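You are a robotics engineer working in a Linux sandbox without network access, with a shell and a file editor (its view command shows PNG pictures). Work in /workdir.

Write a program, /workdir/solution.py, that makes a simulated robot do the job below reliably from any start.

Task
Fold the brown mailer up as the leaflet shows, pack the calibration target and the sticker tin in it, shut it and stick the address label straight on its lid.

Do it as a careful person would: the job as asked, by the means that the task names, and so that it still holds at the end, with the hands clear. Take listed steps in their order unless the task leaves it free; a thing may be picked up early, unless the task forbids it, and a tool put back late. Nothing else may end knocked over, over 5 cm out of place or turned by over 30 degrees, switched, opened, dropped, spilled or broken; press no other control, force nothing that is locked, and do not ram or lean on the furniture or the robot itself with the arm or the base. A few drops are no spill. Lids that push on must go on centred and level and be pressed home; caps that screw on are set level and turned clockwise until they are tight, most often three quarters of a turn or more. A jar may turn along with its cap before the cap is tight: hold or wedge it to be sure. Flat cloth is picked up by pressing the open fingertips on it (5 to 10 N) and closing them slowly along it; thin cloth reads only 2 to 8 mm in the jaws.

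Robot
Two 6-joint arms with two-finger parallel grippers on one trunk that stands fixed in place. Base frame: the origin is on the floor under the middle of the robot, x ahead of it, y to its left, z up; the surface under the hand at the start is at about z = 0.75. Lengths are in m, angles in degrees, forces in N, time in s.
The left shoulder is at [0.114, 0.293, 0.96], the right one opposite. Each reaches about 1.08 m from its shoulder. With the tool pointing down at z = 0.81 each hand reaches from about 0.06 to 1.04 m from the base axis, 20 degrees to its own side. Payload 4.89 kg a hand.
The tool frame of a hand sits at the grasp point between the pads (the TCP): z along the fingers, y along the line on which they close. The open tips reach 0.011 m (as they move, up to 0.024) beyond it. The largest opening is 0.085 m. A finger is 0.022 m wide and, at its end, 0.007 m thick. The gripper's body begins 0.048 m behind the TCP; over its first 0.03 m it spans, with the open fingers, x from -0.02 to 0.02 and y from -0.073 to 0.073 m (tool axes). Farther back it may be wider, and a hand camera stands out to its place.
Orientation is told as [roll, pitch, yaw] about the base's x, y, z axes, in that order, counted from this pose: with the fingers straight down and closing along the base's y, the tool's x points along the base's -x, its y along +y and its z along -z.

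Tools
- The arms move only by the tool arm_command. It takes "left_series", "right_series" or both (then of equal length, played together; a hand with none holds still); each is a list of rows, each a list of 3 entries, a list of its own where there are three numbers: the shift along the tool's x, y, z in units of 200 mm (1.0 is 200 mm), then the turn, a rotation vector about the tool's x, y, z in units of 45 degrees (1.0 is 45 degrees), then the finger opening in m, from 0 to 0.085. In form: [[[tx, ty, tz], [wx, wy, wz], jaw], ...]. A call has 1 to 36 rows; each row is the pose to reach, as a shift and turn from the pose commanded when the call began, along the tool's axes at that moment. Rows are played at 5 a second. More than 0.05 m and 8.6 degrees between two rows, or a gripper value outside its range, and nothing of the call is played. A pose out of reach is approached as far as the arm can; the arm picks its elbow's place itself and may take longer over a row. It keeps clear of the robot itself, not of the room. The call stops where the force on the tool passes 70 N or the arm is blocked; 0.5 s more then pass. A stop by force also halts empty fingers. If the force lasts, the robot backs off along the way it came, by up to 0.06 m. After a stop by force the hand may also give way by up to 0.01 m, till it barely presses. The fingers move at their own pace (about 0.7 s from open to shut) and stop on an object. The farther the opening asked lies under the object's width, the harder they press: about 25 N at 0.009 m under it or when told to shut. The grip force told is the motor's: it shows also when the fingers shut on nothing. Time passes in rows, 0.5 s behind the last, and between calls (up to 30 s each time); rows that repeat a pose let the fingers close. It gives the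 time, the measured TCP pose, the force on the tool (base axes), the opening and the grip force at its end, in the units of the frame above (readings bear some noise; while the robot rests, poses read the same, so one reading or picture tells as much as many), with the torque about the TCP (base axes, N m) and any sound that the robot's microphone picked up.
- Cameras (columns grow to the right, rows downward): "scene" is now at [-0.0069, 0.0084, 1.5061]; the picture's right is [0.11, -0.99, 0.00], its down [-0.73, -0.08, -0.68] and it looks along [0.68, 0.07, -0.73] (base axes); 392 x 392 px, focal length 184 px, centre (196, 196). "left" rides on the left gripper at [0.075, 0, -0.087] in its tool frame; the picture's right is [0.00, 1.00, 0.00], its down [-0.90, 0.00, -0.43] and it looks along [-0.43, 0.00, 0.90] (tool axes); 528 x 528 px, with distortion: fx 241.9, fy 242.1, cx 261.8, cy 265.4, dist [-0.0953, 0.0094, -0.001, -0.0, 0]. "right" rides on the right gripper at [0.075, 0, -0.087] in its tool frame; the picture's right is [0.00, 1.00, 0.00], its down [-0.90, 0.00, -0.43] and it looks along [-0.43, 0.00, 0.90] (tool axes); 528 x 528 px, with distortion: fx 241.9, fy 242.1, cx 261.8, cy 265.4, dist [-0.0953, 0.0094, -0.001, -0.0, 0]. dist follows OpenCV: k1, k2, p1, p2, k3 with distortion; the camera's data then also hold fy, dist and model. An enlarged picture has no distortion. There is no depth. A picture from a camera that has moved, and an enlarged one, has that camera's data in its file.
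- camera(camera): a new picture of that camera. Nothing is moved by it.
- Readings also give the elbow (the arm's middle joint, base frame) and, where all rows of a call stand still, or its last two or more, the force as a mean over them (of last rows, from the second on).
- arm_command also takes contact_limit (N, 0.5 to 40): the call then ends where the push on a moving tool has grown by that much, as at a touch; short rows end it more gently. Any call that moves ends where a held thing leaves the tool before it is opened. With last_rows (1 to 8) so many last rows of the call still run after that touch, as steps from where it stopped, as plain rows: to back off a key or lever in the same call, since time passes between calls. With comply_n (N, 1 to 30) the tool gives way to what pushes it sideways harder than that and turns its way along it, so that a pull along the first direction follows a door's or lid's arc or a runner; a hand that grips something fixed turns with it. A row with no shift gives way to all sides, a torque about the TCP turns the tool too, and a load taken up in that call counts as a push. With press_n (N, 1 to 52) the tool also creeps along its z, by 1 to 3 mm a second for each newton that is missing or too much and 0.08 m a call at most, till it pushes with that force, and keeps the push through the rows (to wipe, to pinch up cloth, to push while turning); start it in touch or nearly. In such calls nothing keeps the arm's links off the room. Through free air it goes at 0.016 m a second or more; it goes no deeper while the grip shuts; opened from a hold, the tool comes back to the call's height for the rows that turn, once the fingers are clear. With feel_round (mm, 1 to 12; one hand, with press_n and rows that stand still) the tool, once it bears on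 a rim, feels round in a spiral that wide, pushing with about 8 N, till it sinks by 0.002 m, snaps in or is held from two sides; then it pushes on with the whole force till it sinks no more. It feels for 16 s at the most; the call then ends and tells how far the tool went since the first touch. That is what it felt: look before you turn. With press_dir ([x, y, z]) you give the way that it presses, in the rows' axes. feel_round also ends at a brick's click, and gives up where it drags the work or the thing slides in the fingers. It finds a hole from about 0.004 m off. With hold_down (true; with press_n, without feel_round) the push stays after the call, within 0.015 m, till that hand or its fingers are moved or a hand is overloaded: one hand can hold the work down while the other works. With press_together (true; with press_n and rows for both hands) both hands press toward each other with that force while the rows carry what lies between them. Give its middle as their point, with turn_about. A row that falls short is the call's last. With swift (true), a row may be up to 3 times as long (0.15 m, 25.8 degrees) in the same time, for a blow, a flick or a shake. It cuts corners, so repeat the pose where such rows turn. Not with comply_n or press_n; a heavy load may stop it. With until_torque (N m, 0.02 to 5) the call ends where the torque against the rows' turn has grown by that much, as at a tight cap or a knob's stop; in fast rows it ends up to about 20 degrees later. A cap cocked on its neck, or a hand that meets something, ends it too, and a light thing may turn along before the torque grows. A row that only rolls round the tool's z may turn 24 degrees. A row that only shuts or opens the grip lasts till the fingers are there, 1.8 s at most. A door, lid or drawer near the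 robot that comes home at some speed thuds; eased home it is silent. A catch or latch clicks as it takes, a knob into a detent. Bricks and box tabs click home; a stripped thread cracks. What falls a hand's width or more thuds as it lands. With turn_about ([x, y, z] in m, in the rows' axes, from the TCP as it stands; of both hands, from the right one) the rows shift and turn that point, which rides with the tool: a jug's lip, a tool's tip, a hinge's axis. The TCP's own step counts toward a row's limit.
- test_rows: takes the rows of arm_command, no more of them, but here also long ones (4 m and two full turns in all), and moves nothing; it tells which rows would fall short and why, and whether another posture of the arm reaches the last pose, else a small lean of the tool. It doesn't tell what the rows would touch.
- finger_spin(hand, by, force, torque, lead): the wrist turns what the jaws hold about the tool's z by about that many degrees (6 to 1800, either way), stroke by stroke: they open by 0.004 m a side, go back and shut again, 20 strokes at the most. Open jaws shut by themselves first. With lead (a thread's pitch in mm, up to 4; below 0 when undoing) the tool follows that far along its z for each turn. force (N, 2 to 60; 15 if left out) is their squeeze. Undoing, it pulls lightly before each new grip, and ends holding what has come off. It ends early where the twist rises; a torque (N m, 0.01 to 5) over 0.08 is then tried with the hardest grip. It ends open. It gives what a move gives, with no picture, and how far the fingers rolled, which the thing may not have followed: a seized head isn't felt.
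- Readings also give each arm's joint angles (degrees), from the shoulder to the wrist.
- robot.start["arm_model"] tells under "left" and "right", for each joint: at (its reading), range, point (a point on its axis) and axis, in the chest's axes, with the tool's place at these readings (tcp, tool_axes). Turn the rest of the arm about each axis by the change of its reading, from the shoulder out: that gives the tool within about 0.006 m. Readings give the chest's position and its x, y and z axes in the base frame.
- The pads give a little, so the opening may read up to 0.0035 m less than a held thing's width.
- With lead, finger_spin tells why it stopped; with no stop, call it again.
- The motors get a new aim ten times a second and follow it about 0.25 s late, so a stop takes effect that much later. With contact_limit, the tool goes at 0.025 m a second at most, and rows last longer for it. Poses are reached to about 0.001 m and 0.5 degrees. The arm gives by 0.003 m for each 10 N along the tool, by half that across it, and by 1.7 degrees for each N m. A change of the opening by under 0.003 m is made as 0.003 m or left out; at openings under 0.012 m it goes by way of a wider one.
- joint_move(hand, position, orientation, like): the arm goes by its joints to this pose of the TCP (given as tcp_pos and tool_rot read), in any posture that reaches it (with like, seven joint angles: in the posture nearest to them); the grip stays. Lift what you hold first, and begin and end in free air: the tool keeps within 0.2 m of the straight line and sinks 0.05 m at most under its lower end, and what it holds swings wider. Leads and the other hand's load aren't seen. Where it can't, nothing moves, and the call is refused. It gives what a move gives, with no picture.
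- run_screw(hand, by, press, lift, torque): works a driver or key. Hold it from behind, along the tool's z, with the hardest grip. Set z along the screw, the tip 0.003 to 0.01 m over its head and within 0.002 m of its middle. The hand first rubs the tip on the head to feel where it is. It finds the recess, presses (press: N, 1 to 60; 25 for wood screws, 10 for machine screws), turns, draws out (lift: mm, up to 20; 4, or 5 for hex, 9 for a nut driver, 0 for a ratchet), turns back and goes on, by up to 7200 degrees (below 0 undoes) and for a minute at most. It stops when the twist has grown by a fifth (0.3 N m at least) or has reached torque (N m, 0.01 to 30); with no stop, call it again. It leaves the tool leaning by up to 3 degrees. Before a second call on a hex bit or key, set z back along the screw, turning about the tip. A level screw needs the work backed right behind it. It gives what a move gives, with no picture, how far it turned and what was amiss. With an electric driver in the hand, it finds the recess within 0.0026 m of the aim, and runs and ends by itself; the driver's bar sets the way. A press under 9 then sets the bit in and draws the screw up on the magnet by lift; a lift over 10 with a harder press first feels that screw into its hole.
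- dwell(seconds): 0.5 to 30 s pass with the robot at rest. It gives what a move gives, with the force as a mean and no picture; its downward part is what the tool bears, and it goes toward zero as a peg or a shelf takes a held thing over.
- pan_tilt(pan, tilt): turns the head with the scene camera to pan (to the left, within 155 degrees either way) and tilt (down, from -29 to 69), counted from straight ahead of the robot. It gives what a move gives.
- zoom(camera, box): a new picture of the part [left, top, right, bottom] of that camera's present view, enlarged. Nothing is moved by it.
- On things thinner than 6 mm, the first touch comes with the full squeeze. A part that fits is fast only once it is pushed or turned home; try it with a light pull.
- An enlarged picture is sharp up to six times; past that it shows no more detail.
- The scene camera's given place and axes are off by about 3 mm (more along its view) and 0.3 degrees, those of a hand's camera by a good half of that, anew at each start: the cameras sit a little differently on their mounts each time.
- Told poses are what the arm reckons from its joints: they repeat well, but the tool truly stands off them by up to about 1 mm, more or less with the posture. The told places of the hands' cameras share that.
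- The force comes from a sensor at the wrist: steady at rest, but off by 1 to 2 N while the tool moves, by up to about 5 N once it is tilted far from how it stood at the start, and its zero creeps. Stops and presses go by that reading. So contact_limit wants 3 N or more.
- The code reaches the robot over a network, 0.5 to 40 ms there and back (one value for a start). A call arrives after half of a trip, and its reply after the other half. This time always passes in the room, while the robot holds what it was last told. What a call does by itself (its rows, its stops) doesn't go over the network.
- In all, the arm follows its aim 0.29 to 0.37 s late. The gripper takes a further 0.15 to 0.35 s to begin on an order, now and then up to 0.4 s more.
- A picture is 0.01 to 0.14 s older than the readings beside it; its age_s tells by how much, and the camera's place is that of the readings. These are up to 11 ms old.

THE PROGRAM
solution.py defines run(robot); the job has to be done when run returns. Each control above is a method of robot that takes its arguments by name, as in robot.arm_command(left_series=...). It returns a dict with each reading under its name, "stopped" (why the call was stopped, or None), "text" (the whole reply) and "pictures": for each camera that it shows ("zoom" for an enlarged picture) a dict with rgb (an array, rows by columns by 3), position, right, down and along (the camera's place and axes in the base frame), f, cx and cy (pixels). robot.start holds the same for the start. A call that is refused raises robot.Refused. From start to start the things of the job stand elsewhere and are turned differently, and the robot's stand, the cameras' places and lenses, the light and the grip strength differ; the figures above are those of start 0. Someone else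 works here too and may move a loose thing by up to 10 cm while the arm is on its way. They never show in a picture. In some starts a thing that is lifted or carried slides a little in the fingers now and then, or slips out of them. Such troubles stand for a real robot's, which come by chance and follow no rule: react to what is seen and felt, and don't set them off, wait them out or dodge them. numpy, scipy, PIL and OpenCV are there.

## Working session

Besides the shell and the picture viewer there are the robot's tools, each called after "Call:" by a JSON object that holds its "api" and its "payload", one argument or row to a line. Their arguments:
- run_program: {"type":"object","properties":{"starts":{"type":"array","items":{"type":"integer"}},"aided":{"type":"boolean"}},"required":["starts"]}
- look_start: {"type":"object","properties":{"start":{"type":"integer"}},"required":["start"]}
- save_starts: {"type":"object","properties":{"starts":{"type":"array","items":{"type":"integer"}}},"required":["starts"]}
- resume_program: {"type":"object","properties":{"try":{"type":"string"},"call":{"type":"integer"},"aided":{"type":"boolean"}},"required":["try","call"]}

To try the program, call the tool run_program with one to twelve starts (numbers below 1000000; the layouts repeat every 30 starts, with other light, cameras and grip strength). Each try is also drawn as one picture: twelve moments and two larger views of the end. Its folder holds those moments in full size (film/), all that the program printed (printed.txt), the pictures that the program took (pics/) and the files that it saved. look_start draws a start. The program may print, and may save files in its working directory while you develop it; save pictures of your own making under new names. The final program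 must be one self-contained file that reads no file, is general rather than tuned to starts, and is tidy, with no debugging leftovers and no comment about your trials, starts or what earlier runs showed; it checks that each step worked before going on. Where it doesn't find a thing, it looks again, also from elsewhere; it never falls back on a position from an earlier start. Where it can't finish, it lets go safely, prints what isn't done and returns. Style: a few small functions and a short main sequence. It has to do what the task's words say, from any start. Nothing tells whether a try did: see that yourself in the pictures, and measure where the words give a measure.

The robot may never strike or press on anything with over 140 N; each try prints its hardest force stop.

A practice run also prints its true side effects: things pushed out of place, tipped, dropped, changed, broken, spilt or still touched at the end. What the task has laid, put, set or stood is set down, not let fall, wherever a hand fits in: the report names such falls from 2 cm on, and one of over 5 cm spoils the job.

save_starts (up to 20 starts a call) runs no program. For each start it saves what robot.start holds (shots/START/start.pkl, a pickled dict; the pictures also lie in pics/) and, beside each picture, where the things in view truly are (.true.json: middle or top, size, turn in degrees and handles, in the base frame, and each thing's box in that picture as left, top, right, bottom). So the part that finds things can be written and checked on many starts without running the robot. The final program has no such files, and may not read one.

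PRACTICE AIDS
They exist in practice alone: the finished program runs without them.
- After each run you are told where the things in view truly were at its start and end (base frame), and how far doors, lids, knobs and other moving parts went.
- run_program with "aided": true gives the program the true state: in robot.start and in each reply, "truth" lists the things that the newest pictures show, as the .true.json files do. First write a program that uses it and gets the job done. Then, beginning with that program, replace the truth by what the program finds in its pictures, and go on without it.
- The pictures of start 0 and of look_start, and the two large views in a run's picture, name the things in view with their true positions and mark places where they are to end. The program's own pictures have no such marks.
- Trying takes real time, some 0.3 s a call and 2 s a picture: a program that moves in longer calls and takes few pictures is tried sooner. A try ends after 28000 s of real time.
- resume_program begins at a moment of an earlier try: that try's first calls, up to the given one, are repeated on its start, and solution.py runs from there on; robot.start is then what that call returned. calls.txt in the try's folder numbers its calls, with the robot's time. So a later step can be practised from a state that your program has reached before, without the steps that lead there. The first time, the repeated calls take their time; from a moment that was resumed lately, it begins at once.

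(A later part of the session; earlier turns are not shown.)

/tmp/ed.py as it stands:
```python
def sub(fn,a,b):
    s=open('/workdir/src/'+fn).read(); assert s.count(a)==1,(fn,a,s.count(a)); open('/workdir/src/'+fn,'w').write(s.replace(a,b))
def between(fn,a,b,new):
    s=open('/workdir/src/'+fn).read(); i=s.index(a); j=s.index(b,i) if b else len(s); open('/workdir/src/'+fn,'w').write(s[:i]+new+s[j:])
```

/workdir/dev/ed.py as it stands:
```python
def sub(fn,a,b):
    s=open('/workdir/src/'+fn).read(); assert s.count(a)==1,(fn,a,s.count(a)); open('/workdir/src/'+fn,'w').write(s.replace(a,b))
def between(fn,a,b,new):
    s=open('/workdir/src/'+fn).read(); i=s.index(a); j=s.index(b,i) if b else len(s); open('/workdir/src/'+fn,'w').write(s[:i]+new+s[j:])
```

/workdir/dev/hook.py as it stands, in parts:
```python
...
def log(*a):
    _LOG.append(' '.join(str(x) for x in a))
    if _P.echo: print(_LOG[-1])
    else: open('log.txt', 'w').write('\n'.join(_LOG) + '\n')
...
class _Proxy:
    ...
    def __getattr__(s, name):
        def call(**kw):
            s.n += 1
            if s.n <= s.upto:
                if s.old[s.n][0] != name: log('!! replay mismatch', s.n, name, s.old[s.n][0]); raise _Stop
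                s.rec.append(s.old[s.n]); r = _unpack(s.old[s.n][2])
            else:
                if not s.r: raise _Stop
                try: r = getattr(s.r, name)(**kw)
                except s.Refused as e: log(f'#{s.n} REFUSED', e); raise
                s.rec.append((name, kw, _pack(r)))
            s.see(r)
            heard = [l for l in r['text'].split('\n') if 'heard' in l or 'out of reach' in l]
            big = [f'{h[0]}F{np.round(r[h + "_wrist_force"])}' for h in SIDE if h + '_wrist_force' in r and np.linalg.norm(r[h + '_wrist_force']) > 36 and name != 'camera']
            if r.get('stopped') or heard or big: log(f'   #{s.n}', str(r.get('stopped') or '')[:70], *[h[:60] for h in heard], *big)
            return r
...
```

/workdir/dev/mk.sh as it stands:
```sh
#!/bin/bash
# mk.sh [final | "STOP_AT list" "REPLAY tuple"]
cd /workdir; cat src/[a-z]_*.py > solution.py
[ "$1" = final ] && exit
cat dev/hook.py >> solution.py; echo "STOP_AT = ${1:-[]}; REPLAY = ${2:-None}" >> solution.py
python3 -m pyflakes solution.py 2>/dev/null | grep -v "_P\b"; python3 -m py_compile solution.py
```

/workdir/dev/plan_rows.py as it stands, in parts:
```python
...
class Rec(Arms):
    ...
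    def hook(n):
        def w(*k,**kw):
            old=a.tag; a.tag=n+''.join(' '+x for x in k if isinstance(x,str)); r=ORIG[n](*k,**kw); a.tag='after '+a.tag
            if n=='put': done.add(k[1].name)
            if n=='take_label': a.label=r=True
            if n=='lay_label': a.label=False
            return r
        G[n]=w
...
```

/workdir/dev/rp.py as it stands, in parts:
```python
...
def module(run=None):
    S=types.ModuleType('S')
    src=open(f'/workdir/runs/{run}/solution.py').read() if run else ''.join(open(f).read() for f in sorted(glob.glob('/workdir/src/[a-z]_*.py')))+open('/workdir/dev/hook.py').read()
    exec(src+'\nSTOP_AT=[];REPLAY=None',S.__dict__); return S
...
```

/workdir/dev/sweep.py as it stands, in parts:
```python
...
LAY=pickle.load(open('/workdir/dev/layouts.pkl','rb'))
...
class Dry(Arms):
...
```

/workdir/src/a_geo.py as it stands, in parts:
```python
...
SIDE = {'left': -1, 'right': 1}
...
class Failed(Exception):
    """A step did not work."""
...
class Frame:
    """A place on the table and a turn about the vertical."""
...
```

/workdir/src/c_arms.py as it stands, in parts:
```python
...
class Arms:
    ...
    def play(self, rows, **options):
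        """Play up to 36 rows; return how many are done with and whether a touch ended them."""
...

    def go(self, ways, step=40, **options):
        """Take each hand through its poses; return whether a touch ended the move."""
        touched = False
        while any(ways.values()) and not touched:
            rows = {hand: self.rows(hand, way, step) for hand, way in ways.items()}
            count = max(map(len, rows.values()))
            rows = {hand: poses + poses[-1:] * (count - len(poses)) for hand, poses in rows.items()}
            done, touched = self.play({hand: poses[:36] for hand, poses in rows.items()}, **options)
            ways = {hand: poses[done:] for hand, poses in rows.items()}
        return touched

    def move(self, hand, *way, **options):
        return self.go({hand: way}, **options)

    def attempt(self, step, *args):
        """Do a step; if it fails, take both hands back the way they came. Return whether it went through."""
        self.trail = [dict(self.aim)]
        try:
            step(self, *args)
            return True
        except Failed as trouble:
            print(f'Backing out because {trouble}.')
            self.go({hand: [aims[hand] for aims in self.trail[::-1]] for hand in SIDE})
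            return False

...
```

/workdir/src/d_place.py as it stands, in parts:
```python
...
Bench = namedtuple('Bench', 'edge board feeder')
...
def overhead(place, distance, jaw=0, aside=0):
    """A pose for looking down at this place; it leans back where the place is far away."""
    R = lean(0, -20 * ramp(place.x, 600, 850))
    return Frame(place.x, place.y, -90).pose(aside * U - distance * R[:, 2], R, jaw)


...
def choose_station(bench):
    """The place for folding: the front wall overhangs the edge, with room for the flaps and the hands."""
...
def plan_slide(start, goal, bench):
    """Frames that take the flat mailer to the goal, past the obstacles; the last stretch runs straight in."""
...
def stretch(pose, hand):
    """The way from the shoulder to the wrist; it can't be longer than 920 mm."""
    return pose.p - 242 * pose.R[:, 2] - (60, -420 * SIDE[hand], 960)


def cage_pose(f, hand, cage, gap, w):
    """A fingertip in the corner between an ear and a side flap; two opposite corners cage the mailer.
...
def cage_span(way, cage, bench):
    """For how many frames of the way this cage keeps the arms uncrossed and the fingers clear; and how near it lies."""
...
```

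Call:
{"api": "run_program", "payload": {
  "starts": [29,59,57,60,50,51],
  "aided": true
}}

```text
start 29: the program did not end by itself; ended at 24665 s after 28013 calls; force stops 0; side effects: none; picture: runs/071_start29/film.png
truly, at the start (base frame, m): brown mailer middle [0.783, 0.161, 0.751], turned 153.0 degrees; calibration target middle [0.876, 0.398, 0.766], turned 69.0 degrees; brown mailer inside top [0.781, 0.157, 0.753], turned 153.0 degrees; sticker tin middle [0.799, 0.435, 0.766], turned 57.0 degrees; address label middle [0.739, -0.262, 0.825], turned -69.0 degrees; brown mailer tuck flap middle [0.675, -0.047, 0.751], turned to -0.0 degrees (shut 90.0, open 0.0); brown mailer right lid wing middle [0.622, 0.064, 0.751], turned to 0.0 degrees (shut 90.0, open 0.0); brown mailer lid middle [0.709, 0.019, 0.751], turned to -0.0 degrees (shut 90.0, open 0.0); label feeder middle [0.796, -0.241, 0.787], turned -69.0 degrees; brown mailer right front ear middle [0.724, 0.28, 0.751], turned to -0.0 degrees (shut 90.0, open 0.0); kitting board middle [0.842, 0.414, 0.754], turned 64.0 degrees; brown mailer right inner wall middle [0.622, 0.244, 0.751], turned to -0.0 degrees (shut 90.0, open 0.0); brown mailer left lid wing middle [0.796, -0.026, 0.751], turned to 0.0 degrees (shut 90.0, open 0.0); brown mailer right wall top middle [0.65, 0.23, 0.751], turned to -0.0 degrees (shut 90.0, open 0.0); brown mailer right outer wall middle [0.678, 0.215, 0.751], turned to -0.0 degrees (shut 90.0, open 0.0); brown mailer right back ear middle [0.651, 0.14, 0.751], turned to 0.0 degrees (shut 90.0, open 0.0)
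truly, at the end (base frame, m): brown mailer middle [0.759, 0.132, 0.752], turned -173.0 degrees; calibration target middle [0.876, 0.398, 0.766], turned 69.0 degrees; brown mailer inside top [0.759, 0.128, 0.753], turned -173.0 degrees; sticker tin middle [0.799, 0.435, 0.766], turned 57.0 degrees; brown mailer left back ear middle [0.875, 0.067, 0.752], turned to -0.0 degrees (shut 90.0, open 0.0); brown mailer left outer wall middle [0.875, 0.147, 0.752], turned to -0.0 degrees (shut 90.0, open 0.0); brown mailer left wall top middle [0.907, 0.151, 0.752], turned to 0.0 degrees (shut 90.0, open 0.0); brown mailer left inner wall middle [0.939, 0.155, 0.752], turned to 0.0 degrees (shut 90.0, open 0.0); brown mailer left lid wing middle [0.876, -0.014, 0.752], turned to 0.0 degrees (shut 90.0, open 0.0); brown mailer back wall middle [0.769, 0.052, 0.752], turned to 0.0 degrees (shut 90.0, open 0.0); brown mailer left front ear middle [0.855, 0.224, 0.752], turned to 0.0 degrees (shut 90.0, open 0.0); brown mailer lid middle [0.778, -0.026, 0.752], turned to 0.0 degrees (shut 90.0, open 0.0); brown mailer front wall middle [0.749, 0.212, 0.752], turned to 0.0 degrees (shut 90.0, open 0.0); brown mailer tuck flap middle [0.787, -0.1, 0.752], turned to -0.0 degrees (shut 90.0, open 0.0); brown mailer right back ear middle [0.662, 0.041, 0.752], turned to 0.0 degrees (shut 90.0, open 0.0); brown mailer right lid wing middle [0.681, -0.038, 0.752], turned to 0.0 degrees (shut 90.0, open 0.0)
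truly, parts that move: brown mailer tuck flap turns from 90 (shut) to 0 (open) degrees: -0 at the start, -0 to -0 on the way, -0 at the end; brown mailer right lid wing turns from 90 (shut) to 0 (open) degrees: 0 at the start, 0 to 0 on the way, 0 at the end; brown mailer lid turns from 90 (shut) to 0 (open) degrees: -0 at the start, -0 to -0 on the way, 0 at the end; brown mailer right front ear turns from 90 (shut) to 0 (open) degrees: -0 at the start, -0 to -0 on the way, 0 at the end; brown mailer right inner wall turns from 90 (shut) to 0 (open) degrees: -0 at the start, -0 to -0 on the way, 0 at the end; brown mailer left lid wing turns from 90 (shut) to 0 (open) degrees: 0 at the start, 0 to 0 on the way, 0 at the end; brown mailer right wall top turns from 90 (shut) to 0 (open) degrees: -0 at the start, -0 to 0.1 on the way, 0.1 at the end; brown mailer right outer wall turns from 90 (shut) to 0 (open) degrees: -0 at the start, -0 to -0 on the way, 0 at the end

start 59: the program did not end by itself; ended at 24095 s after 29063 calls; force stops 0; side effects: none; picture: runs/071_start59/film.png
truly, at the start (base frame, m): brown mailer middle [0.783, 0.161, 0.751], turned 153.0 degrees; calibration target middle [0.876, 0.398, 0.766], turned 69.0 degrees; brown mailer inside top [0.781, 0.157, 0.753], turned 153.0 degrees; sticker tin middle [0.799, 0.435, 0.766], turned 57.0 degrees; address label middle [0.739, -0.262, 0.825], turned -69.0 degrees; brown mailer tuck flap middle [0.675, -0.047, 0.751], turned to -0.0 degrees (shut 90.0, open 0.0); brown mailer right inner wall middle [0.622, 0.244, 0.751], turned to -0.0 degrees (shut 90.0, open 0.0); brown mailer right lid wing middle [0.622, 0.064, 0.751], turned to 0.0 degrees (shut 90.0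, open 0.0); brown mailer lid middle [0.709, 0.019, 0.751], turned to -0.0 degrees (shut 90.0, open 0.0); brown mailer right wall top middle [0.65, 0.23, 0.751], turned to -0.0 degrees (shut 90.0, open 0.0); label feeder middle [0.796, -0.241, 0.787], turned -69.0 degrees; brown mailer right outer wall middle [0.678, 0.215, 0.751], turned to -0.0 degrees (shut 90.0, open 0.0); brown mailer right front ear middle [0.724, 0.28, 0.751], turned to -0.0 degrees (shut 90.0, open 0.0); brown mailer left lid wing middle [0.796, -0.026, 0.751], turned to 0.0 degrees (shut 90.0, open 0.0); brown mailer right back ear middle [0.651, 0.14, 0.751], turned to 0.0 degrees (shut 90.0, open 0.0); brown mailer back wall middle [0.746, 0.089, 0.751], turned to -0.0 degrees (shut 90.0, open 0.0)
truly, at the end (base frame, m): brown mailer middle [0.757, 0.133, 0.752], turned -173.0 degrees; calibration target middle [0.876, 0.398, 0.766], turned 69.0 degrees; brown mailer inside top [0.757, 0.129, 0.753], turned -173.0 degrees; sticker tin middle [0.799, 0.435, 0.766], turned 57.0 degrees; address label middle [0.739, -0.262, 0.825], turned -69.0 degrees; brown mailer left back ear middle [0.873, 0.068, 0.752], turned to 0.0 degrees (shut 90.0, open 0.0); brown mailer left outer wall middle [0.873, 0.148, 0.752], turned to -0.0 degrees (shut 90.0, open 0.0); brown mailer left wall top middle [0.906, 0.152, 0.752], turned to 0.1 degrees (shut 90.0, open 0.0); brown mailer left inner wall middle [0.937, 0.156, 0.752], turned to 0.0 degrees (shut 90.0, open 0.0); brown mailer left lid wing middle [0.874, -0.013, 0.752], turned to 0.0 degrees (shut 90.0, open 0.0); brown mailer back wall middle [0.767, 0.053, 0.752], turned to -0.0 degrees (shut 90.0, open 0.0); brown mailer left front ear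 middle [0.853, 0.225, 0.752], turned to 0.0 degrees (shut 90.0, open 0.0); brown mailer lid middle [0.777, -0.025, 0.752], turned to 0.0 degrees (shut 90.0, open 0.0); brown mailer front wall middle [0.747, 0.212, 0.752], turned to 0.0 degrees (shut 90.0, open 0.0); brown mailer tuck flap middle [0.786, -0.1, 0.752], turned to -0.0 degrees (shut 90.0, open 0.0); brown mailer right back ear middle [0.66, 0.041, 0.752], turned to 0.0 degrees (shut 90.0, open 0.0)
truly, parts that move: brown mailer tuck flap turns from 90 (shut) to 0 (open) degrees: -0 at the start, -0 to -0 on the way, -0 at the end; brown mailer right inner wall turns from 90 (shut) to 0 (open) degrees: -0 at the start, -0 to -0 on the way, 0 at the end; brown mailer right lid wing turns from 90 (shut) to 0 (open) degrees: 0 at the start, 0 to 0 on the way, 0 at the end; brown mailer lid turns from 90 (shut) to 0 (open) degrees: -0 at the start, -0 to -0 on the way, 0 at the end; brown mailer right wall top turns from 90 (shut) to 0 (open) degrees: -0 at the start, -0 to -0 on the way, 0 at the end; brown mailer right outer wall turns from 90 (shut) to 0 (open) degrees: -0 at the start, -0 to -0 on the way, -0 at the end; brown mailer right front ear turns from 90 (shut) to 0 (open) degrees: -0 at the start, -0 to -0 on the way, 0 at the end; brown mailer left lid wing turns from 90 (shut) to 0 (open) degrees: 0 at the start, 0 to 0 on the way, 0 at the end

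start 57: the program ran to its end; ended at 590 s after 309 calls; force stops 0; side effects: none; picture: runs/071_start57/film.png
truly, at the start (base frame, m): brown mailer middle [0.697, 0.073, 0.751], turned -9.0 degrees; calibration target middle [0.759, 0.427, 0.766], turned -88.0 degrees; brown mailer inside top [0.698, 0.077, 0.753], turned -9.0 degrees; sticker tin middle [0.845, 0.422, 0.766], turned -100.0 degrees; address label middle [0.62, -0.33, 0.825], turned -53.0 degrees; brown mailer left lid wing middle [0.625, 0.246, 0.751], turned to 0.0 degrees (shut 90.0, open 0.0); brown mailer left front ear middle [0.579, 0.012, 0.751], turned to -0.0 degrees (shut 90.0, open 0.0); label feeder middle [0.669, -0.293, 0.787], turned -53.0 degrees; brown mailer tuck flap middle [0.733, 0.305, 0.751], turned to -0.0 degrees (shut 90.0, open 0.0); brown mailer front wall middle [0.685, -0.006, 0.751], turned to 0.0 degrees (shut 90.0, open 0.0); brown mailer left back ear middle [0.603, 0.168, 0.751], turned to 0.0 degrees (shut 90.0, open 0.0); brown mailer lid middle [0.722, 0.231, 0.751], turned to -0.0 degrees (shut 90.0, open 0.0); kitting board middle [0.797, 0.425, 0.754], turned -93.0 degrees; brown mailer left outer wall middle [0.581, 0.091, 0.751], turned to -0.0 degrees (shut 90.0, open 0.0); brown mailer left wall top middle [0.549, 0.096, 0.751], turned to -0.0 degrees (shut 90.0, open 0.0); brown mailer left inner wall middle [0.518, 0.101, 0.751], turned to -0.0 degrees (shut 90.0, open 0.0)
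truly, at the end (base frame, m): address label middle [0.557, 0.039, 0.809], turned -90.0 degrees; brown mailer right wall top middle [0.557, -0.025, 0.81], turned to 89.8 degrees (shut 90.0, open 0.0); brown mailer left wall top middle [0.556, 0.145, 0.81], turned to 89.1 degrees (shut 90.0, open 0.0); brown mailer right lid wing middle [0.558, -0.015, 0.786], turned to 95.5 degrees (shut 90.0, open 0.0); brown mailer right outer wall middle [0.557, -0.028, 0.781], turned to 89.5 degrees (shut 90.0, open 0.0); brown mailer left lid wing middle [0.558, 0.135, 0.786], turned to 95.8 degrees (shut 90.0, open 0.0); brown mailer right inner wall middle [0.557, -0.021, 0.781], turned to 89.4 degrees (shut 90.0, open 0.0); brown mailer left outer wall middle [0.556, 0.149, 0.781], turned to 89.5 degrees (shut 90.0, open 0.0); brown mailer left inner wall middle [0.556, 0.142, 0.781], turned to 90.2 degrees (shut 90.0, open 0.0); brown mailer lid middle [0.557, 0.06, 0.807], turned to 91.5 degrees (shut 90.0, open 0.0); brown mailer back wall middle [0.608, 0.06, 0.781], turned to 91.2 degrees (shut 90.0, open 0.0); brown mailer front wall middle [0.505, 0.06, 0.78], turned to 89.3 degrees (shut 90.0, open 0.0); brown mailer tuck flap middle [0.508, 0.06, 0.779], turned to 88.0 degrees (shut 90.0, open 0.0); label feeder middle [0.669, -0.293, 0.787], turned -53.0 degrees; kitting board middle [0.797, 0.425, 0.754], turned -93.0 degrees
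truly, parts that move: brown mailer left lid wing turns from 90 (shut) to 0 (open) degrees: 0 at the start, 0 to 167.6 on the way, 95.8 at the end; brown mailer left front ear turns from 90 (shut) to 0 (open) degrees: -0 at the start, -13.7 to 114.1 on the way, 89.4 at the end; brown mailer tuck flap turns from 90 (shut) to 0 (open) degrees: -0 at the start, -1 to 107 on the way, 88 at the end; brown mailer front wall turns from 90 (shut) to 0 (open) degrees: 0 at the start, 0 to 141.4 on the way, 89.3 at the end; brown mailer left back ear turns from 90 (shut) to 0 (open) degrees: 0 at the start, -35.3 to 112.8 on the way, 89.4 at the end; brown mailer lid turns from 90 (shut) to 0 (open) degrees: -0 at the start, -0 to 91.5 on the way, 91.5 at the end; brown mailer left outer wall turns from 90 (shut) to 0 (open) degrees: -0 at the start, -0 to 90.4 on the way, 89.5 at the end; brown mailer left wall top turns from 90 (shut) to 0 (open) degrees: -0 at the start, -0 to 98.2 on the way, 89.1 at the end

start 60: the program ran to its end; ended at 577 s after 302 calls; force stops 0; side effects: none; picture: runs/071_start60/film.png
truly, at the start (base frame, m): brown mailer middle [0.668, 0.173, 0.751], turned -119.0 degrees; calibration target middle [0.735, 0.479, 0.766], turned -102.0 degrees; brown mailer inside top [0.671, 0.171, 0.753], turned -119.0 degrees; sticker tin middle [0.818, 0.454, 0.766], turned -114.0 degrees; address label middle [0.674, -0.185, 0.825], turned -76.0 degrees; kitting board middle [0.772, 0.468, 0.754], turned -107.0 degrees; brown mailer right inner wall middle [0.579, 0.014, 0.751], turned to -0.0 degrees (shut 90.0, open 0.0); brown mailer left front ear middle [0.651, 0.305, 0.751], turned to -0.0 degrees (shut 90.0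, open 0.0); brown mailer right wall top middle [0.594, 0.042, 0.751], turned to -0.0 degrees (shut 90.0, open 0.0); brown mailer left inner wall middle [0.756, 0.331, 0.751], turned to -0.0 degrees (shut 90.0, open 0.0); brown mailer right outer wall middle [0.61, 0.07, 0.751], turned to -0.0 degrees (shut 90.0, open 0.0); brown mailer left wall top middle [0.741, 0.304, 0.751], turned to -0.0 degrees (shut 90.0, open 0.0); brown mailer right back ear middle [0.684, 0.04, 0.751], turned to 0.0 degrees (shut 90.0, open 0.0); brown mailer left outer wall middle [0.725, 0.275, 0.751], turned to -0.0 degrees (shut 90.0, open 0.0); brown mailer right front ear middle [0.546, 0.118, 0.751], turned to -0.0 degrees (shut 90.0, open 0.0); label feeder middle [0.733, -0.17, 0.787], turned -76.0 degrees
truly, at the end (base frame, m): address label middle [0.556, 0.039, 0.809], turned -90.0 degrees; brown mailer right wall top middle [0.557, -0.026, 0.81], turned to 84.2 degrees (shut 90.0, open 0.0); brown mailer left wall top middle [0.555, 0.144, 0.81], turned to 89.3 degrees (shut 90.0, open 0.0); brown mailer right lid wing middle [0.558, -0.016, 0.786], turned to 94.3 degrees (shut 90.0, open 0.0); brown mailer right outer wall middle [0.557, -0.03, 0.781], turned to 89.5 degrees (shut 90.0, open 0.0); brown mailer right inner wall middle [0.557, -0.022, 0.782], turned to 95.1 degrees (shut 90.0, open 0.0); brown mailer left lid wing middle [0.556, 0.134, 0.786], turned to 95.9 degrees (shut 90.0, open 0.0); brown mailer left outer wall middle [0.555, 0.148, 0.781], turned to 89.5 degrees (shut 90.0, open 0.0); brown mailer left inner wall middle [0.555, 0.14, 0.781], turned to 90.0 degrees (shut 90.0, open 0.0); brown mailer lid middle [0.556, 0.059, 0.807], turned to 91.5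 degrees (shut 90.0, open 0.0); brown mailer back wall middle [0.607, 0.059, 0.781], turned to 91.2 degrees (shut 90.0, open 0.0); brown mailer front wall middle [0.504, 0.059, 0.78], turned to 89.3 degrees (shut 90.0, open 0.0); brown mailer tuck flap middle [0.507, 0.059, 0.779], turned to 88.0 degrees (shut 90.0, open 0.0); label feeder middle [0.733, -0.17, 0.787], turned -76.0 degrees; kitting board middle [0.772, 0.468, 0.754], turned -107.0 degrees
truly, parts that move: brown mailer right inner wall turns from 90 (shut) to 0 (open) degrees: -0 at the start, -0 to 109.9 on the way, 95.1 at the end; brown mailer left front ear turns from 90 (shut) to 0 (open) degrees: -0 at the start, -11.2 to 108.1 on the way, 89.4 at the end; brown mailer right wall top turns from 90 (shut) to 0 (open) degrees: -0 at the start, -0.9 to 95.2 on the way, 84.2 at the end; brown mailer left inner wall turns from 90 (shut) to 0 (open) degrees: -0 at the start, -0 to 99.9 on the way, 90 at the end; brown mailer right outer wall turns from 90 (shut) to 0 (open) degrees: -0 at the start, -0 to 90.4 on the way, 89.5 at the end; brown mailer left wall top turns from 90 (shut) to 0 (open) degrees: -0 at the start, -0 to 98.3 on the way, 89.3 at the end; brown mailer right back ear turns from 90 (shut) to 0 (open) degrees: 0 at the start, -31.4 to 131.3 on the way, 89.5 at the end; brown mailer left outer wall turns from 90 (shut) to 0 (open) degrees: -0 at the start, -0 to 90.4 on the way, 89.5 at the end

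start 50: the program ran to its end; ended at 530 s after 282 calls; force stops 0; side effects: none; picture: runs/071_start50/film.png
truly, at the start (base frame, m): brown mailer middle [0.64, 0.104, 0.751], turned -103.0 degrees; calibration target middle [0.723, 0.415, 0.766], turned -34.0 degrees; brown mailer inside top [0.644, 0.103, 0.753], turned -103.0 degrees; sticker tin middle [0.777, 0.481, 0.766], turned -46.0 degrees; address label middle [0.679, -0.253, 0.825], turned -61.0 degrees; brown mailer right inner wall middle [0.6, -0.073, 0.751], turned to -0.0 degrees (shut 90.0, open 0.0); brown mailer right wall top middle [0.607, -0.042, 0.751], turned to -0.0 degrees (shut 90.0, open 0.0); brown mailer right outer wall middle [0.614, -0.011, 0.751], turned to -0.0 degrees (shut 90.0, open 0.0); brown mailer right front ear middle [0.539, 0.017, 0.751], turned to -0.0 degrees (shut 90.0, open 0.0); brown mailer left front ear middle [0.587, 0.226, 0.751], turned to -0.0 degrees (shut 90.0, open 0.0); brown mailer left inner wall middle [0.681, 0.28, 0.751], turned to -0.0 degrees (shut 90.0, open 0.0); brown mailer right back ear middle [0.693, -0.019, 0.751], turned to 0.0 degrees (shut 90.0, open 0.0); brown mailer left wall top middle [0.674, 0.25, 0.751], turned to -0.0 degrees (shut 90.0, open 0.0); label feeder middle [0.733, -0.223, 0.787], turned -61.0 degrees; brown mailer left outer wall middle [0.667, 0.218, 0.751], turned to -0.0 degrees (shut 90.0, open 0.0); kitting board middle [0.747, 0.444, 0.754], turned -39.0 degrees
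truly, at the end (base frame, m): address label middle [0.552, 0.041, 0.809], turned -90.0 degrees; brown mailer right wall top middle [0.553, -0.024, 0.81], turned to 85.9 degrees (shut 90.0, open 0.0); brown mailer left wall top middle [0.551, 0.146, 0.809], turned to 91.3 degrees (shut 90.0, open 0.0); brown mailer right lid wing middle [0.554, -0.014, 0.786], turned to 95.1 degrees (shut 90.0, open 0.0); brown mailer left lid wing middle [0.552, 0.136, 0.786], turned to 96.2 degrees (shut 90.0, open 0.0); brown mailer right outer wall middle [0.553, -0.027, 0.781], turned to 89.5 degrees (shut 90.0, open 0.0); brown mailer left outer wall middle [0.55, 0.15, 0.781], turned to 89.5 degrees (shut 90.0, open 0.0); brown mailer right inner wall middle [0.553, -0.02, 0.782], turned to 93.3 degrees (shut 90.0, open 0.0); brown mailer left inner wall middle [0.551, 0.143, 0.781], turned to 87.9 degrees (shut 90.0, open 0.0); brown mailer lid middle [0.552, 0.061, 0.807], turned to 91.5 degrees (shut 90.0, open 0.0); brown mailer back wall middle [0.603, 0.062, 0.781], turned to 91.2 degrees (shut 90.0, open 0.0); brown mailer front wall middle [0.5, 0.06, 0.78], turned to 89.3 degrees (shut 90.0, open 0.0); brown mailer tuck flap middle [0.503, 0.06, 0.779], turned to 88.0 degrees (shut 90.0, open 0.0); label feeder middle [0.733, -0.223, 0.787], turned -61.0 degrees; kitting board middle [0.747, 0.444, 0.754], turned -39.0 degrees
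truly, parts that move: brown mailer right inner wall turns from 90 (shut) to 0 (open) degrees: -0 at the start, -0 to 109.7 on the way, 93.3 at the end; brown mailer right wall top turns from 90 (shut) to 0 (open) degrees: -0 at the start, -0.9 to 90 on the way, 85.9 at the end; brown mailer right outer wall turns from 90 (shut) to 0 (open) degrees: -0 at the start, -0 to 90.4 on the way, 89.5 at the end; brown mailer right front ear turns from 90 (shut) to 0 (open) degrees: -0 at the start, -6.1 to 113.2 on the way, 89.4 at the end; brown mailer left front ear turns from 90 (shut) to 0 (open) degrees: -0 at the start, -6.1 to 115.4 on the way, 89.4 at the end; brown mailer left inner wall turns from 90 (shut) to 0 (open) degrees: -0 at the start, -0 to 110.5 on the way, 87.9 at the end; brown mailer right back ear turns from 90 (shut) to 0 (open) degrees: 0 at the start, -35 to 113.4 on the way, 89.5 at the end; brown mailer left wall top turns from 90 (shut) to 0 (open) degrees: -0 at the start, -0 to 98.4 on the way, 91.3 at the end

start 51: the program ran to its end; ended at 530 s after 283 calls; force stops 0; side effects: none; picture: runs/071_start51/film.png
truly, at the start (base frame, m): brown mailer middle [0.676, 0.043, 0.751], turned -95.0 degrees; calibration target middle [0.644, 0.442, 0.766], turned -166.0 degrees; brown mailer inside top [0.68, 0.043, 0.753], turned -95.0 degrees; sticker tin middle [0.657, 0.357, 0.766], turned -178.0 degrees; address label middle [0.655, -0.251, 0.825], turned -118.0 degrees; brown mailer right front ear middle [0.587, -0.056, 0.751], turned to -0.0 degrees (shut 90.0, open 0.0); brown mailer right outer wall middle [0.665, -0.074, 0.751], turned to -0.0 degrees (shut 90.0, open 0.0); brown mailer right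 wall top middle [0.662, -0.106, 0.751], turned to -0.0 degrees (shut 90.0, open 0.0); brown mailer right inner wall middle [0.659, -0.137, 0.751], turned to -0.0 degrees (shut 90.0, open 0.0); brown mailer front wall middle [0.596, 0.051, 0.751], turned to 0.0 degrees (shut 90.0, open 0.0); kitting board middle [0.65, 0.405, 0.754], turned -171.0 degrees; brown mailer right back ear middle [0.744, -0.071, 0.751], turned to 0.0 degrees (shut 90.0, open 0.0); label feeder middle [0.709, -0.28, 0.787], turned -118.0 degrees; brown mailer left inner wall middle [0.693, 0.224, 0.751], turned to -0.0 degrees (shut 90.0, open 0.0); brown mailer back wall middle [0.756, 0.036, 0.751], turned to -0.0 degrees (shut 90.0, open 0.0); brown mailer left front ear middle [0.607, 0.158, 0.751], turned to -0.0 degrees (shut 90.0, open 0.0)
truly, at the end (base frame, m): address label middle [0.556, 0.039, 0.809], turned -91.0 degrees; brown mailer right wall top middle [0.555, -0.024, 0.81], turned to 84.1 degrees (shut 90.0, open 0.0); brown mailer left wall top middle [0.558, 0.146, 0.81], turned to 90.5 degrees (shut 90.0, open 0.0); brown mailer right lid wing middle [0.557, -0.015, 0.786], turned to 94.1 degrees (shut 90.0, open 0.0); brown mailer left lid wing middle [0.559, 0.136, 0.786], turned to 95.8 degrees (shut 90.0, open 0.0); brown mailer right outer wall middle [0.555, -0.028, 0.781], turned to 89.5 degrees (shut 90.0, open 0.0); brown mailer right inner wall middle [0.555, -0.021, 0.782], turned to 95.1 degrees (shut 90.0, open 0.0); brown mailer left outer wall middle [0.558, 0.149, 0.781], turned to 89.5 degrees (shut 90.0, open 0.0); brown mailer left inner wall middle [0.558, 0.142, 0.781], turned to 88.8 degrees (shut 90.0, open 0.0); brown mailer lid middle [0.557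, 0.061, 0.807], turned to 91.5 degrees (shut 90.0, open 0.0); brown mailer back wall middle [0.608, 0.06, 0.781], turned to 91.2 degrees (shut 90.0, open 0.0); brown mailer front wall middle [0.505, 0.062, 0.78], turned to 89.3 degrees (shut 90.0, open 0.0); brown mailer tuck flap middle [0.508, 0.062, 0.779], turned to 88.0 degrees (shut 90.0, open 0.0); label feeder middle [0.709, -0.28, 0.787], turned -118.0 degrees; kitting board middle [0.65, 0.405, 0.754], turned -171.0 degrees
truly, parts that move: brown mailer right front ear turns from 90 (shut) to 0 (open) degrees: -0 at the start, -14.4 to 112.1 on the way, 89.4 at the end; brown mailer right outer wall turns from 90 (shut) to 0 (open) degrees: -0 at the start, -0 to 90.4 on the way, 89.5 at the end; brown mailer right wall top turns from 90 (shut) to 0 (open) degrees: -0 at the start, -1.1 to 91 on the way, 84.1 at the end; brown mailer right inner wall turns from 90 (shut) to 0 (open) degrees: -0 at the start, -0 to 103.5 on the way, 95.1 at the end; brown mailer front wall turns from 90 (shut) to 0 (open) degrees: 0 at the start, -0.1 to 141.7 on the way, 89.3 at the end; brown mailer right back ear turns from 90 (shut) to 0 (open) degrees: 0 at the start, -29.3 to 113.7 on the way, 89.5 at the end; brown mailer left inner wall turns from 90 (shut) to 0 (open) degrees: -0 at the start, -0.1 to 109.5 on the way, 88.8 at the end; brown mailer back wall turns from 90 (shut) to 0 (open) degrees: -0 at the start, -0 to 148.7 on the way, 91.2 at the end
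```

```bash
cd /workdir; dev/mk.sh final; ls -la runs/071_start29 | head; head -40 runs/071_start29/log.txt | cut -c1-220; echo ...; tail -3 runs/071_start29/log.txt | cut -c1-220; sed -n 20,34p runs/071_start29/calls.txt; df -h /workdir | tail -1
```

```text
total 3708
drwxr-xr-x   4 agent agent    4096 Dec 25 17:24 .
drwxr-xr-x 135 agent agent    4096 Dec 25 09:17 ..
-rw-r--r--   1 agent agent  760615 Jan  1  1970 calls.txt
drwxr-xr-x   2 agent agent    4096 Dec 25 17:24 film
-rw-r--r--   1 agent agent  943576 Jan  1  1970 film.png
-rw-r--r--   1 agent agent 2004894 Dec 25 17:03 log.txt
drwxr-xr-x   2 agent agent    4096 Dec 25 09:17 pics
-rw-r--r--   1 agent agent       0 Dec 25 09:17 printed.txt
-rw-r--r--   1 agent agent   64233 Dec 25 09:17 solution.py
#0 0s survey
   #4 feeder (796.9,-241.5,289.9) err(0.8,0.7,-1.1) sup 0.63
   edge 592.0 -90.0 board (843.9,412.6,64.4) err(-0.5,-2.3,0.4) blank (783.5,159.0,152.6) err(-1.4,1.5,-0.4) [-0.05 -0.28 -2.    0.03 -0.03  0.02] [ 0.39  0.31  6.26 -0.02  0.07 -0.03]
   #12 mailer (784.2,159.5,152.6) err(-1.8,0.8,-0.4) sup 0.96 | 
#12 16s slide_to_station
   #16 mailer (784.7,160.2,152.2) err(-1.9,-0.1,-0.8) sup 0.81 | 
#16 23s slide_blank
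   #21  right hand out of reach, approached as far as the arm can: r
   #22  right hand out of reach, approached as far as the arm can: r
   #23  right hand out of reach, approached as far as the arm can: r
   #24  right hand out of reach, approached as far as the arm can: r
   #25  right hand out of reach, approached as far as the arm can: r
   #26  right hand out of reach, approached as far as the arm can: r
   #27  right hand out of reach, approached as far as the arm can: r
   #28  right hand out of reach, approached as far as the arm can: r
   #29  right hand out of reach, approached as far as the arm can: r
   #30  right hand out of reach, approached as far as the arm can: r
   #31  right hand out of reach, approached as far as the arm can: r
   #32  right hand out of reach, approached as far as the arm can: r
   #33  right hand out of reach, approached as far as the arm can: r
   #34  right hand out of reach, approached as far as the arm can: r
   #35  right hand out of reach, approached as far as the arm can: r
   #36  right hand out of reach, approached as far as the arm can: r
   #37  right hand out of reach, approached as far as the arm can: r
   #38  right hand out of reach, approached as far as the arm can: r
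   #39  right hand out of reach, approached as far as the arm can: r
   #40  right hand out of reach, approached as far as the arm can: r
   #41  right hand out of reach, approached as far as the arm can: r
   #42  right hand out of reach, approached as far as the arm can: r
   #43  right hand out of reach, approached as far as the arm can: r
   #44  right hand out of reach, approached as far as the arm can: r
   #45  right hand out of reach, approached as far as the arm can: r
   #46  right hand out of reach, approached as far as the arm can: r
   #47  right hand out of reach, approached as far as the arm can: r
   #48  right hand out of reach, approached as far as the arm can: r
   #49  right hand out of reach, approached as far as the arm can: r
   #50  right hand out of reach, approached as far as the arm can: r
   #51  right hand out of reach, approached as far as the arm can: r
   #52  right hand out of reach, approached as far as the arm can: r
   #53  right hand out of reach, approached as far as the arm can: r
...
   #28011  right hand out of reach, approached as far as the arm can: r
   #28012  right hand out of reach, approached as far as the arm can: r
   #28013  right hand out of reach, approached as far as the arm can: r
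20 34.8 s arm_command
21 35.9 s arm_command
22 36.7 s arm_command
23 37.6 s arm_command
24 38.5 s arm_command
25 39.4 s arm_command
26 40.2 s arm_command
27 41.1 s arm_command
28 42.1 s arm_command
29 43.0 s arm_command
30 43.9 s arm_command
31 44.7 s arm_command
32 45.6 s arm_command
33 46.5 s arm_command
34 47.4 s arm_command
/dev/vda        252G  4.7G   77G   6% /
```

```bash
cd /workdir && python3 - <<'E'
import sys; sys.path.insert(0,'dev')
from ed import *
between('c_arms.py',"    def go(self, ways","    def move(self, hand",'''    def go(self, ways, step=40, **options):
        """Take each hand through its poses; return whether a touch ended the move."""
        rows = {hand: self.rows(hand, way, step) for hand, way in ways.items()}
        count, done = max(map(len, rows.values())), 0
        rows = {hand: poses + poses[-1:] * (count - len(poses)) for hand, poses in rows.items()}
        for _ in range(count + 2):
            played, touched = self.play({hand: poses[done:done + 36] for hand, poses in rows.items()}, **options)
            done += played
            if touched or done >= count:
                return touched
        raise Failed('the arm does not get on')

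''')
sub('c_arms.py',"        except Failed as trouble:","        except (Failed, self.robot.Refused) as trouble:")
E
python3 - <<'E'
s=open('/workdir/dev/hook.py').read()
s=s.replace("            s.n += 1\n","            s.n += 1\n            if s.n > 600: log('!! too many calls'); raise _Stop\n").replace("[h[:60] for h in heard]","[h[:200].replace('approached as far as the arm can','') for h in heard]")
open('/workdir/dev/hook.py','w').write(s)
E
grep -n "while" src/*.py
cat > /tmp/t29.py <<'E'
import sys; sys.path.insert(0,'/workdir/dev')
import sweep
from sweep import *
d=LAY[29]; b=Bench(Frame(d['edge'],0,-90),Frame(*d['board']),Frame(*d['feeder'])); st=choose_station(b); f=Frame(*d['mailer'])
way=plan_slide(f,st,b); cage=(-1,-1); span,_=cage_span(way,cage,b)
a=Dry(d['edge'],b.feeder,b.board); a.fine=1
a.go({h:[overhead(f,240,aside=s*150)] for h,s in SIDE.items()}); a.worst={}
def show(tag):
    print(tag,{h:a.q[h].round().tolist() for h in SIDE},{k:(round(v),i) for k,(v,i) in a.worst.items() if k in('reach','arms','joint')},[np.linalg.norm(stretch(a.aim[h],h)).round() for h in SIDE]); a.worst={}
a.go({h:[cage_pose(f,h,cage,8,130),cage_pose(f,h,cage,8,70)] for h in SIDE}); show('in')
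for k in range(0,span,2):
    a.go({h:[cage_pose(way[k],h,cage,1.5,.8)] for h in SIDE}); show(f'{k} {way[k].yaw:.0f}')
e=way[span-1]
for gap,w in ((5,5),(6,110)):
    a.go({h:[cage_pose(e,h,cage,gap,w)] for h in SIDE}); show(f'out {w}'); print(a.aim['right'].p, np.degrees(np.arccos(-a.aim['right'].R[2,2])))
a.go({h:[overhead(e,240,aside=s*150)] for h,s in SIDE.items()}); show('over')
E
python3 /tmp/t29.py
```

```text
src/d_place.py:115:        """Bring it to its station, unless it is there: slid while it is flat, later on led by its front wall."""
src/g_shut.py:9:    """One hand holds the lid's top while the other overbends a wing."""
src/g_shut.py:41:    """The left hand stands behind the mailer, where it stays, while the right one bends the tuck flap."""
src/h_label.py:55:    """Line the held label up over the lid, lay its far edge on and pin it there while the fingers let go."""
in {'left': [3.0, 32.0, 94.0, 122.0, 99.0, 111.0], 'right': [26.0, 70.0, 29.0, 112.0, 108.0, -127.0]} {'reach': (0, 'r'), 'joint': (3, 'r2'), 'arms': (107, 'w3/w3')} [np.float64(668.0), np.float64(901.0)]
0 153 {'left': [4.0, 39.0, 95.0, 130.0, 99.0, 112.0], 'right': [26.0, 74.0, 29.0, 116.0, 107.0, -126.0]} {'reach': (0, 'r'), 'joint': (9, 'r2'), 'arms': (93, 'w3/w3')} [np.float64(664.0), np.float64(899.0)]
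2 160 {'left': [5.0, 37.0, 97.0, 129.0, 99.0, 121.0], 'right': [26.0, 75.0, 29.0, 119.0, 106.0, -133.0]} {'reach': (0, 'r'), 'joint': (9, 'r2'), 'arms': (91, 'w3/w3')} [np.float64(654.0), np.float64(899.0)]
4 167 {'left': [7.0, 37.0, 98.0, 129.0, 98.0, 129.0], 'right': [26.0, 76.0, 28.0, 121.0, 104.0, -141.0]} {'reach': (0, 'r'), 'joint': (8, 'r2'), 'arms': (86, 'w2/w2')} [np.float64(648.0), np.float64(899.0)]
6 174 {'left': [9.0, 36.0, 99.0, 128.0, 97.0, 138.0], 'right': [26.0, 76.0, 27.0, 122.0, 102.0, -148.0]} {'reach': (0, 'r'), 'joint': (7, 'r2'), 'arms': (78, 'w2/w2')} [np.float64(643.0), np.float64(900.0)]
8 181 {'left': [11.0, 36.0, 99.0, 127.0, 95.0, 147.0], 'right': [26.0, 77.0, 27.0, 124.0, 100.0, -154.0]} {'reach': (0, 'r'), 'joint': (7, 'r2'), 'arms': (68, 'w3/w2')} [np.float64(641.0), np.float64(899.0)]
10 188 {'left': [13.0, 36.0, 99.0, 126.0, 94.0, 156.0], 'right': [25.0, 77.0, 26.0, 125.0, 98.0, -161.0]} {'reach': (0, 'r'), 'joint': (6, 'r2'), 'arms': (55, 'w3/w2')} [np.float64(641.0), np.float64(899.0)]
out 5 {'left': [12.0, 35.0, 100.0, 126.0, 94.0, 155.0], 'right': [25.0, 77.0, 27.0, 127.0, 98.0, -161.0]} {'reach': (0, 'r'), 'joint': (7, 'r2'), 'arms': (63, 'w3/w2')} [np.float64(637.0), np.float64(897.0)]
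[901.6672  88.7628 781.165 ] 23.88372205755974
out 110 {'left': [12.0, 26.0, 96.0, 112.0, 94.0, 155.0], 'right': [25.0, 69.0, 28.0, 123.0, 99.0, -162.0]} {'reach': (0, 'r'), 'joint': (8, 'r2'), 'arms': (63, 'w3/w2')} [np.float64(654.0), np.float64(898.0)]
[901.5412  87.7771 886.1593] 26.568411884096797
over {'left': [0.0, 17.0, 94.0, 124.0, 90.0, 0.0], 'right': [24.0, 32.0, 73.0, 116.0, 95.0, -337.0]} {'reach': (0, 'r'), 'joint': (-162, 'r5'), 'arms': (67, 'w3/w2')} [np.float64(666.0), np.float64(767.0)]
```

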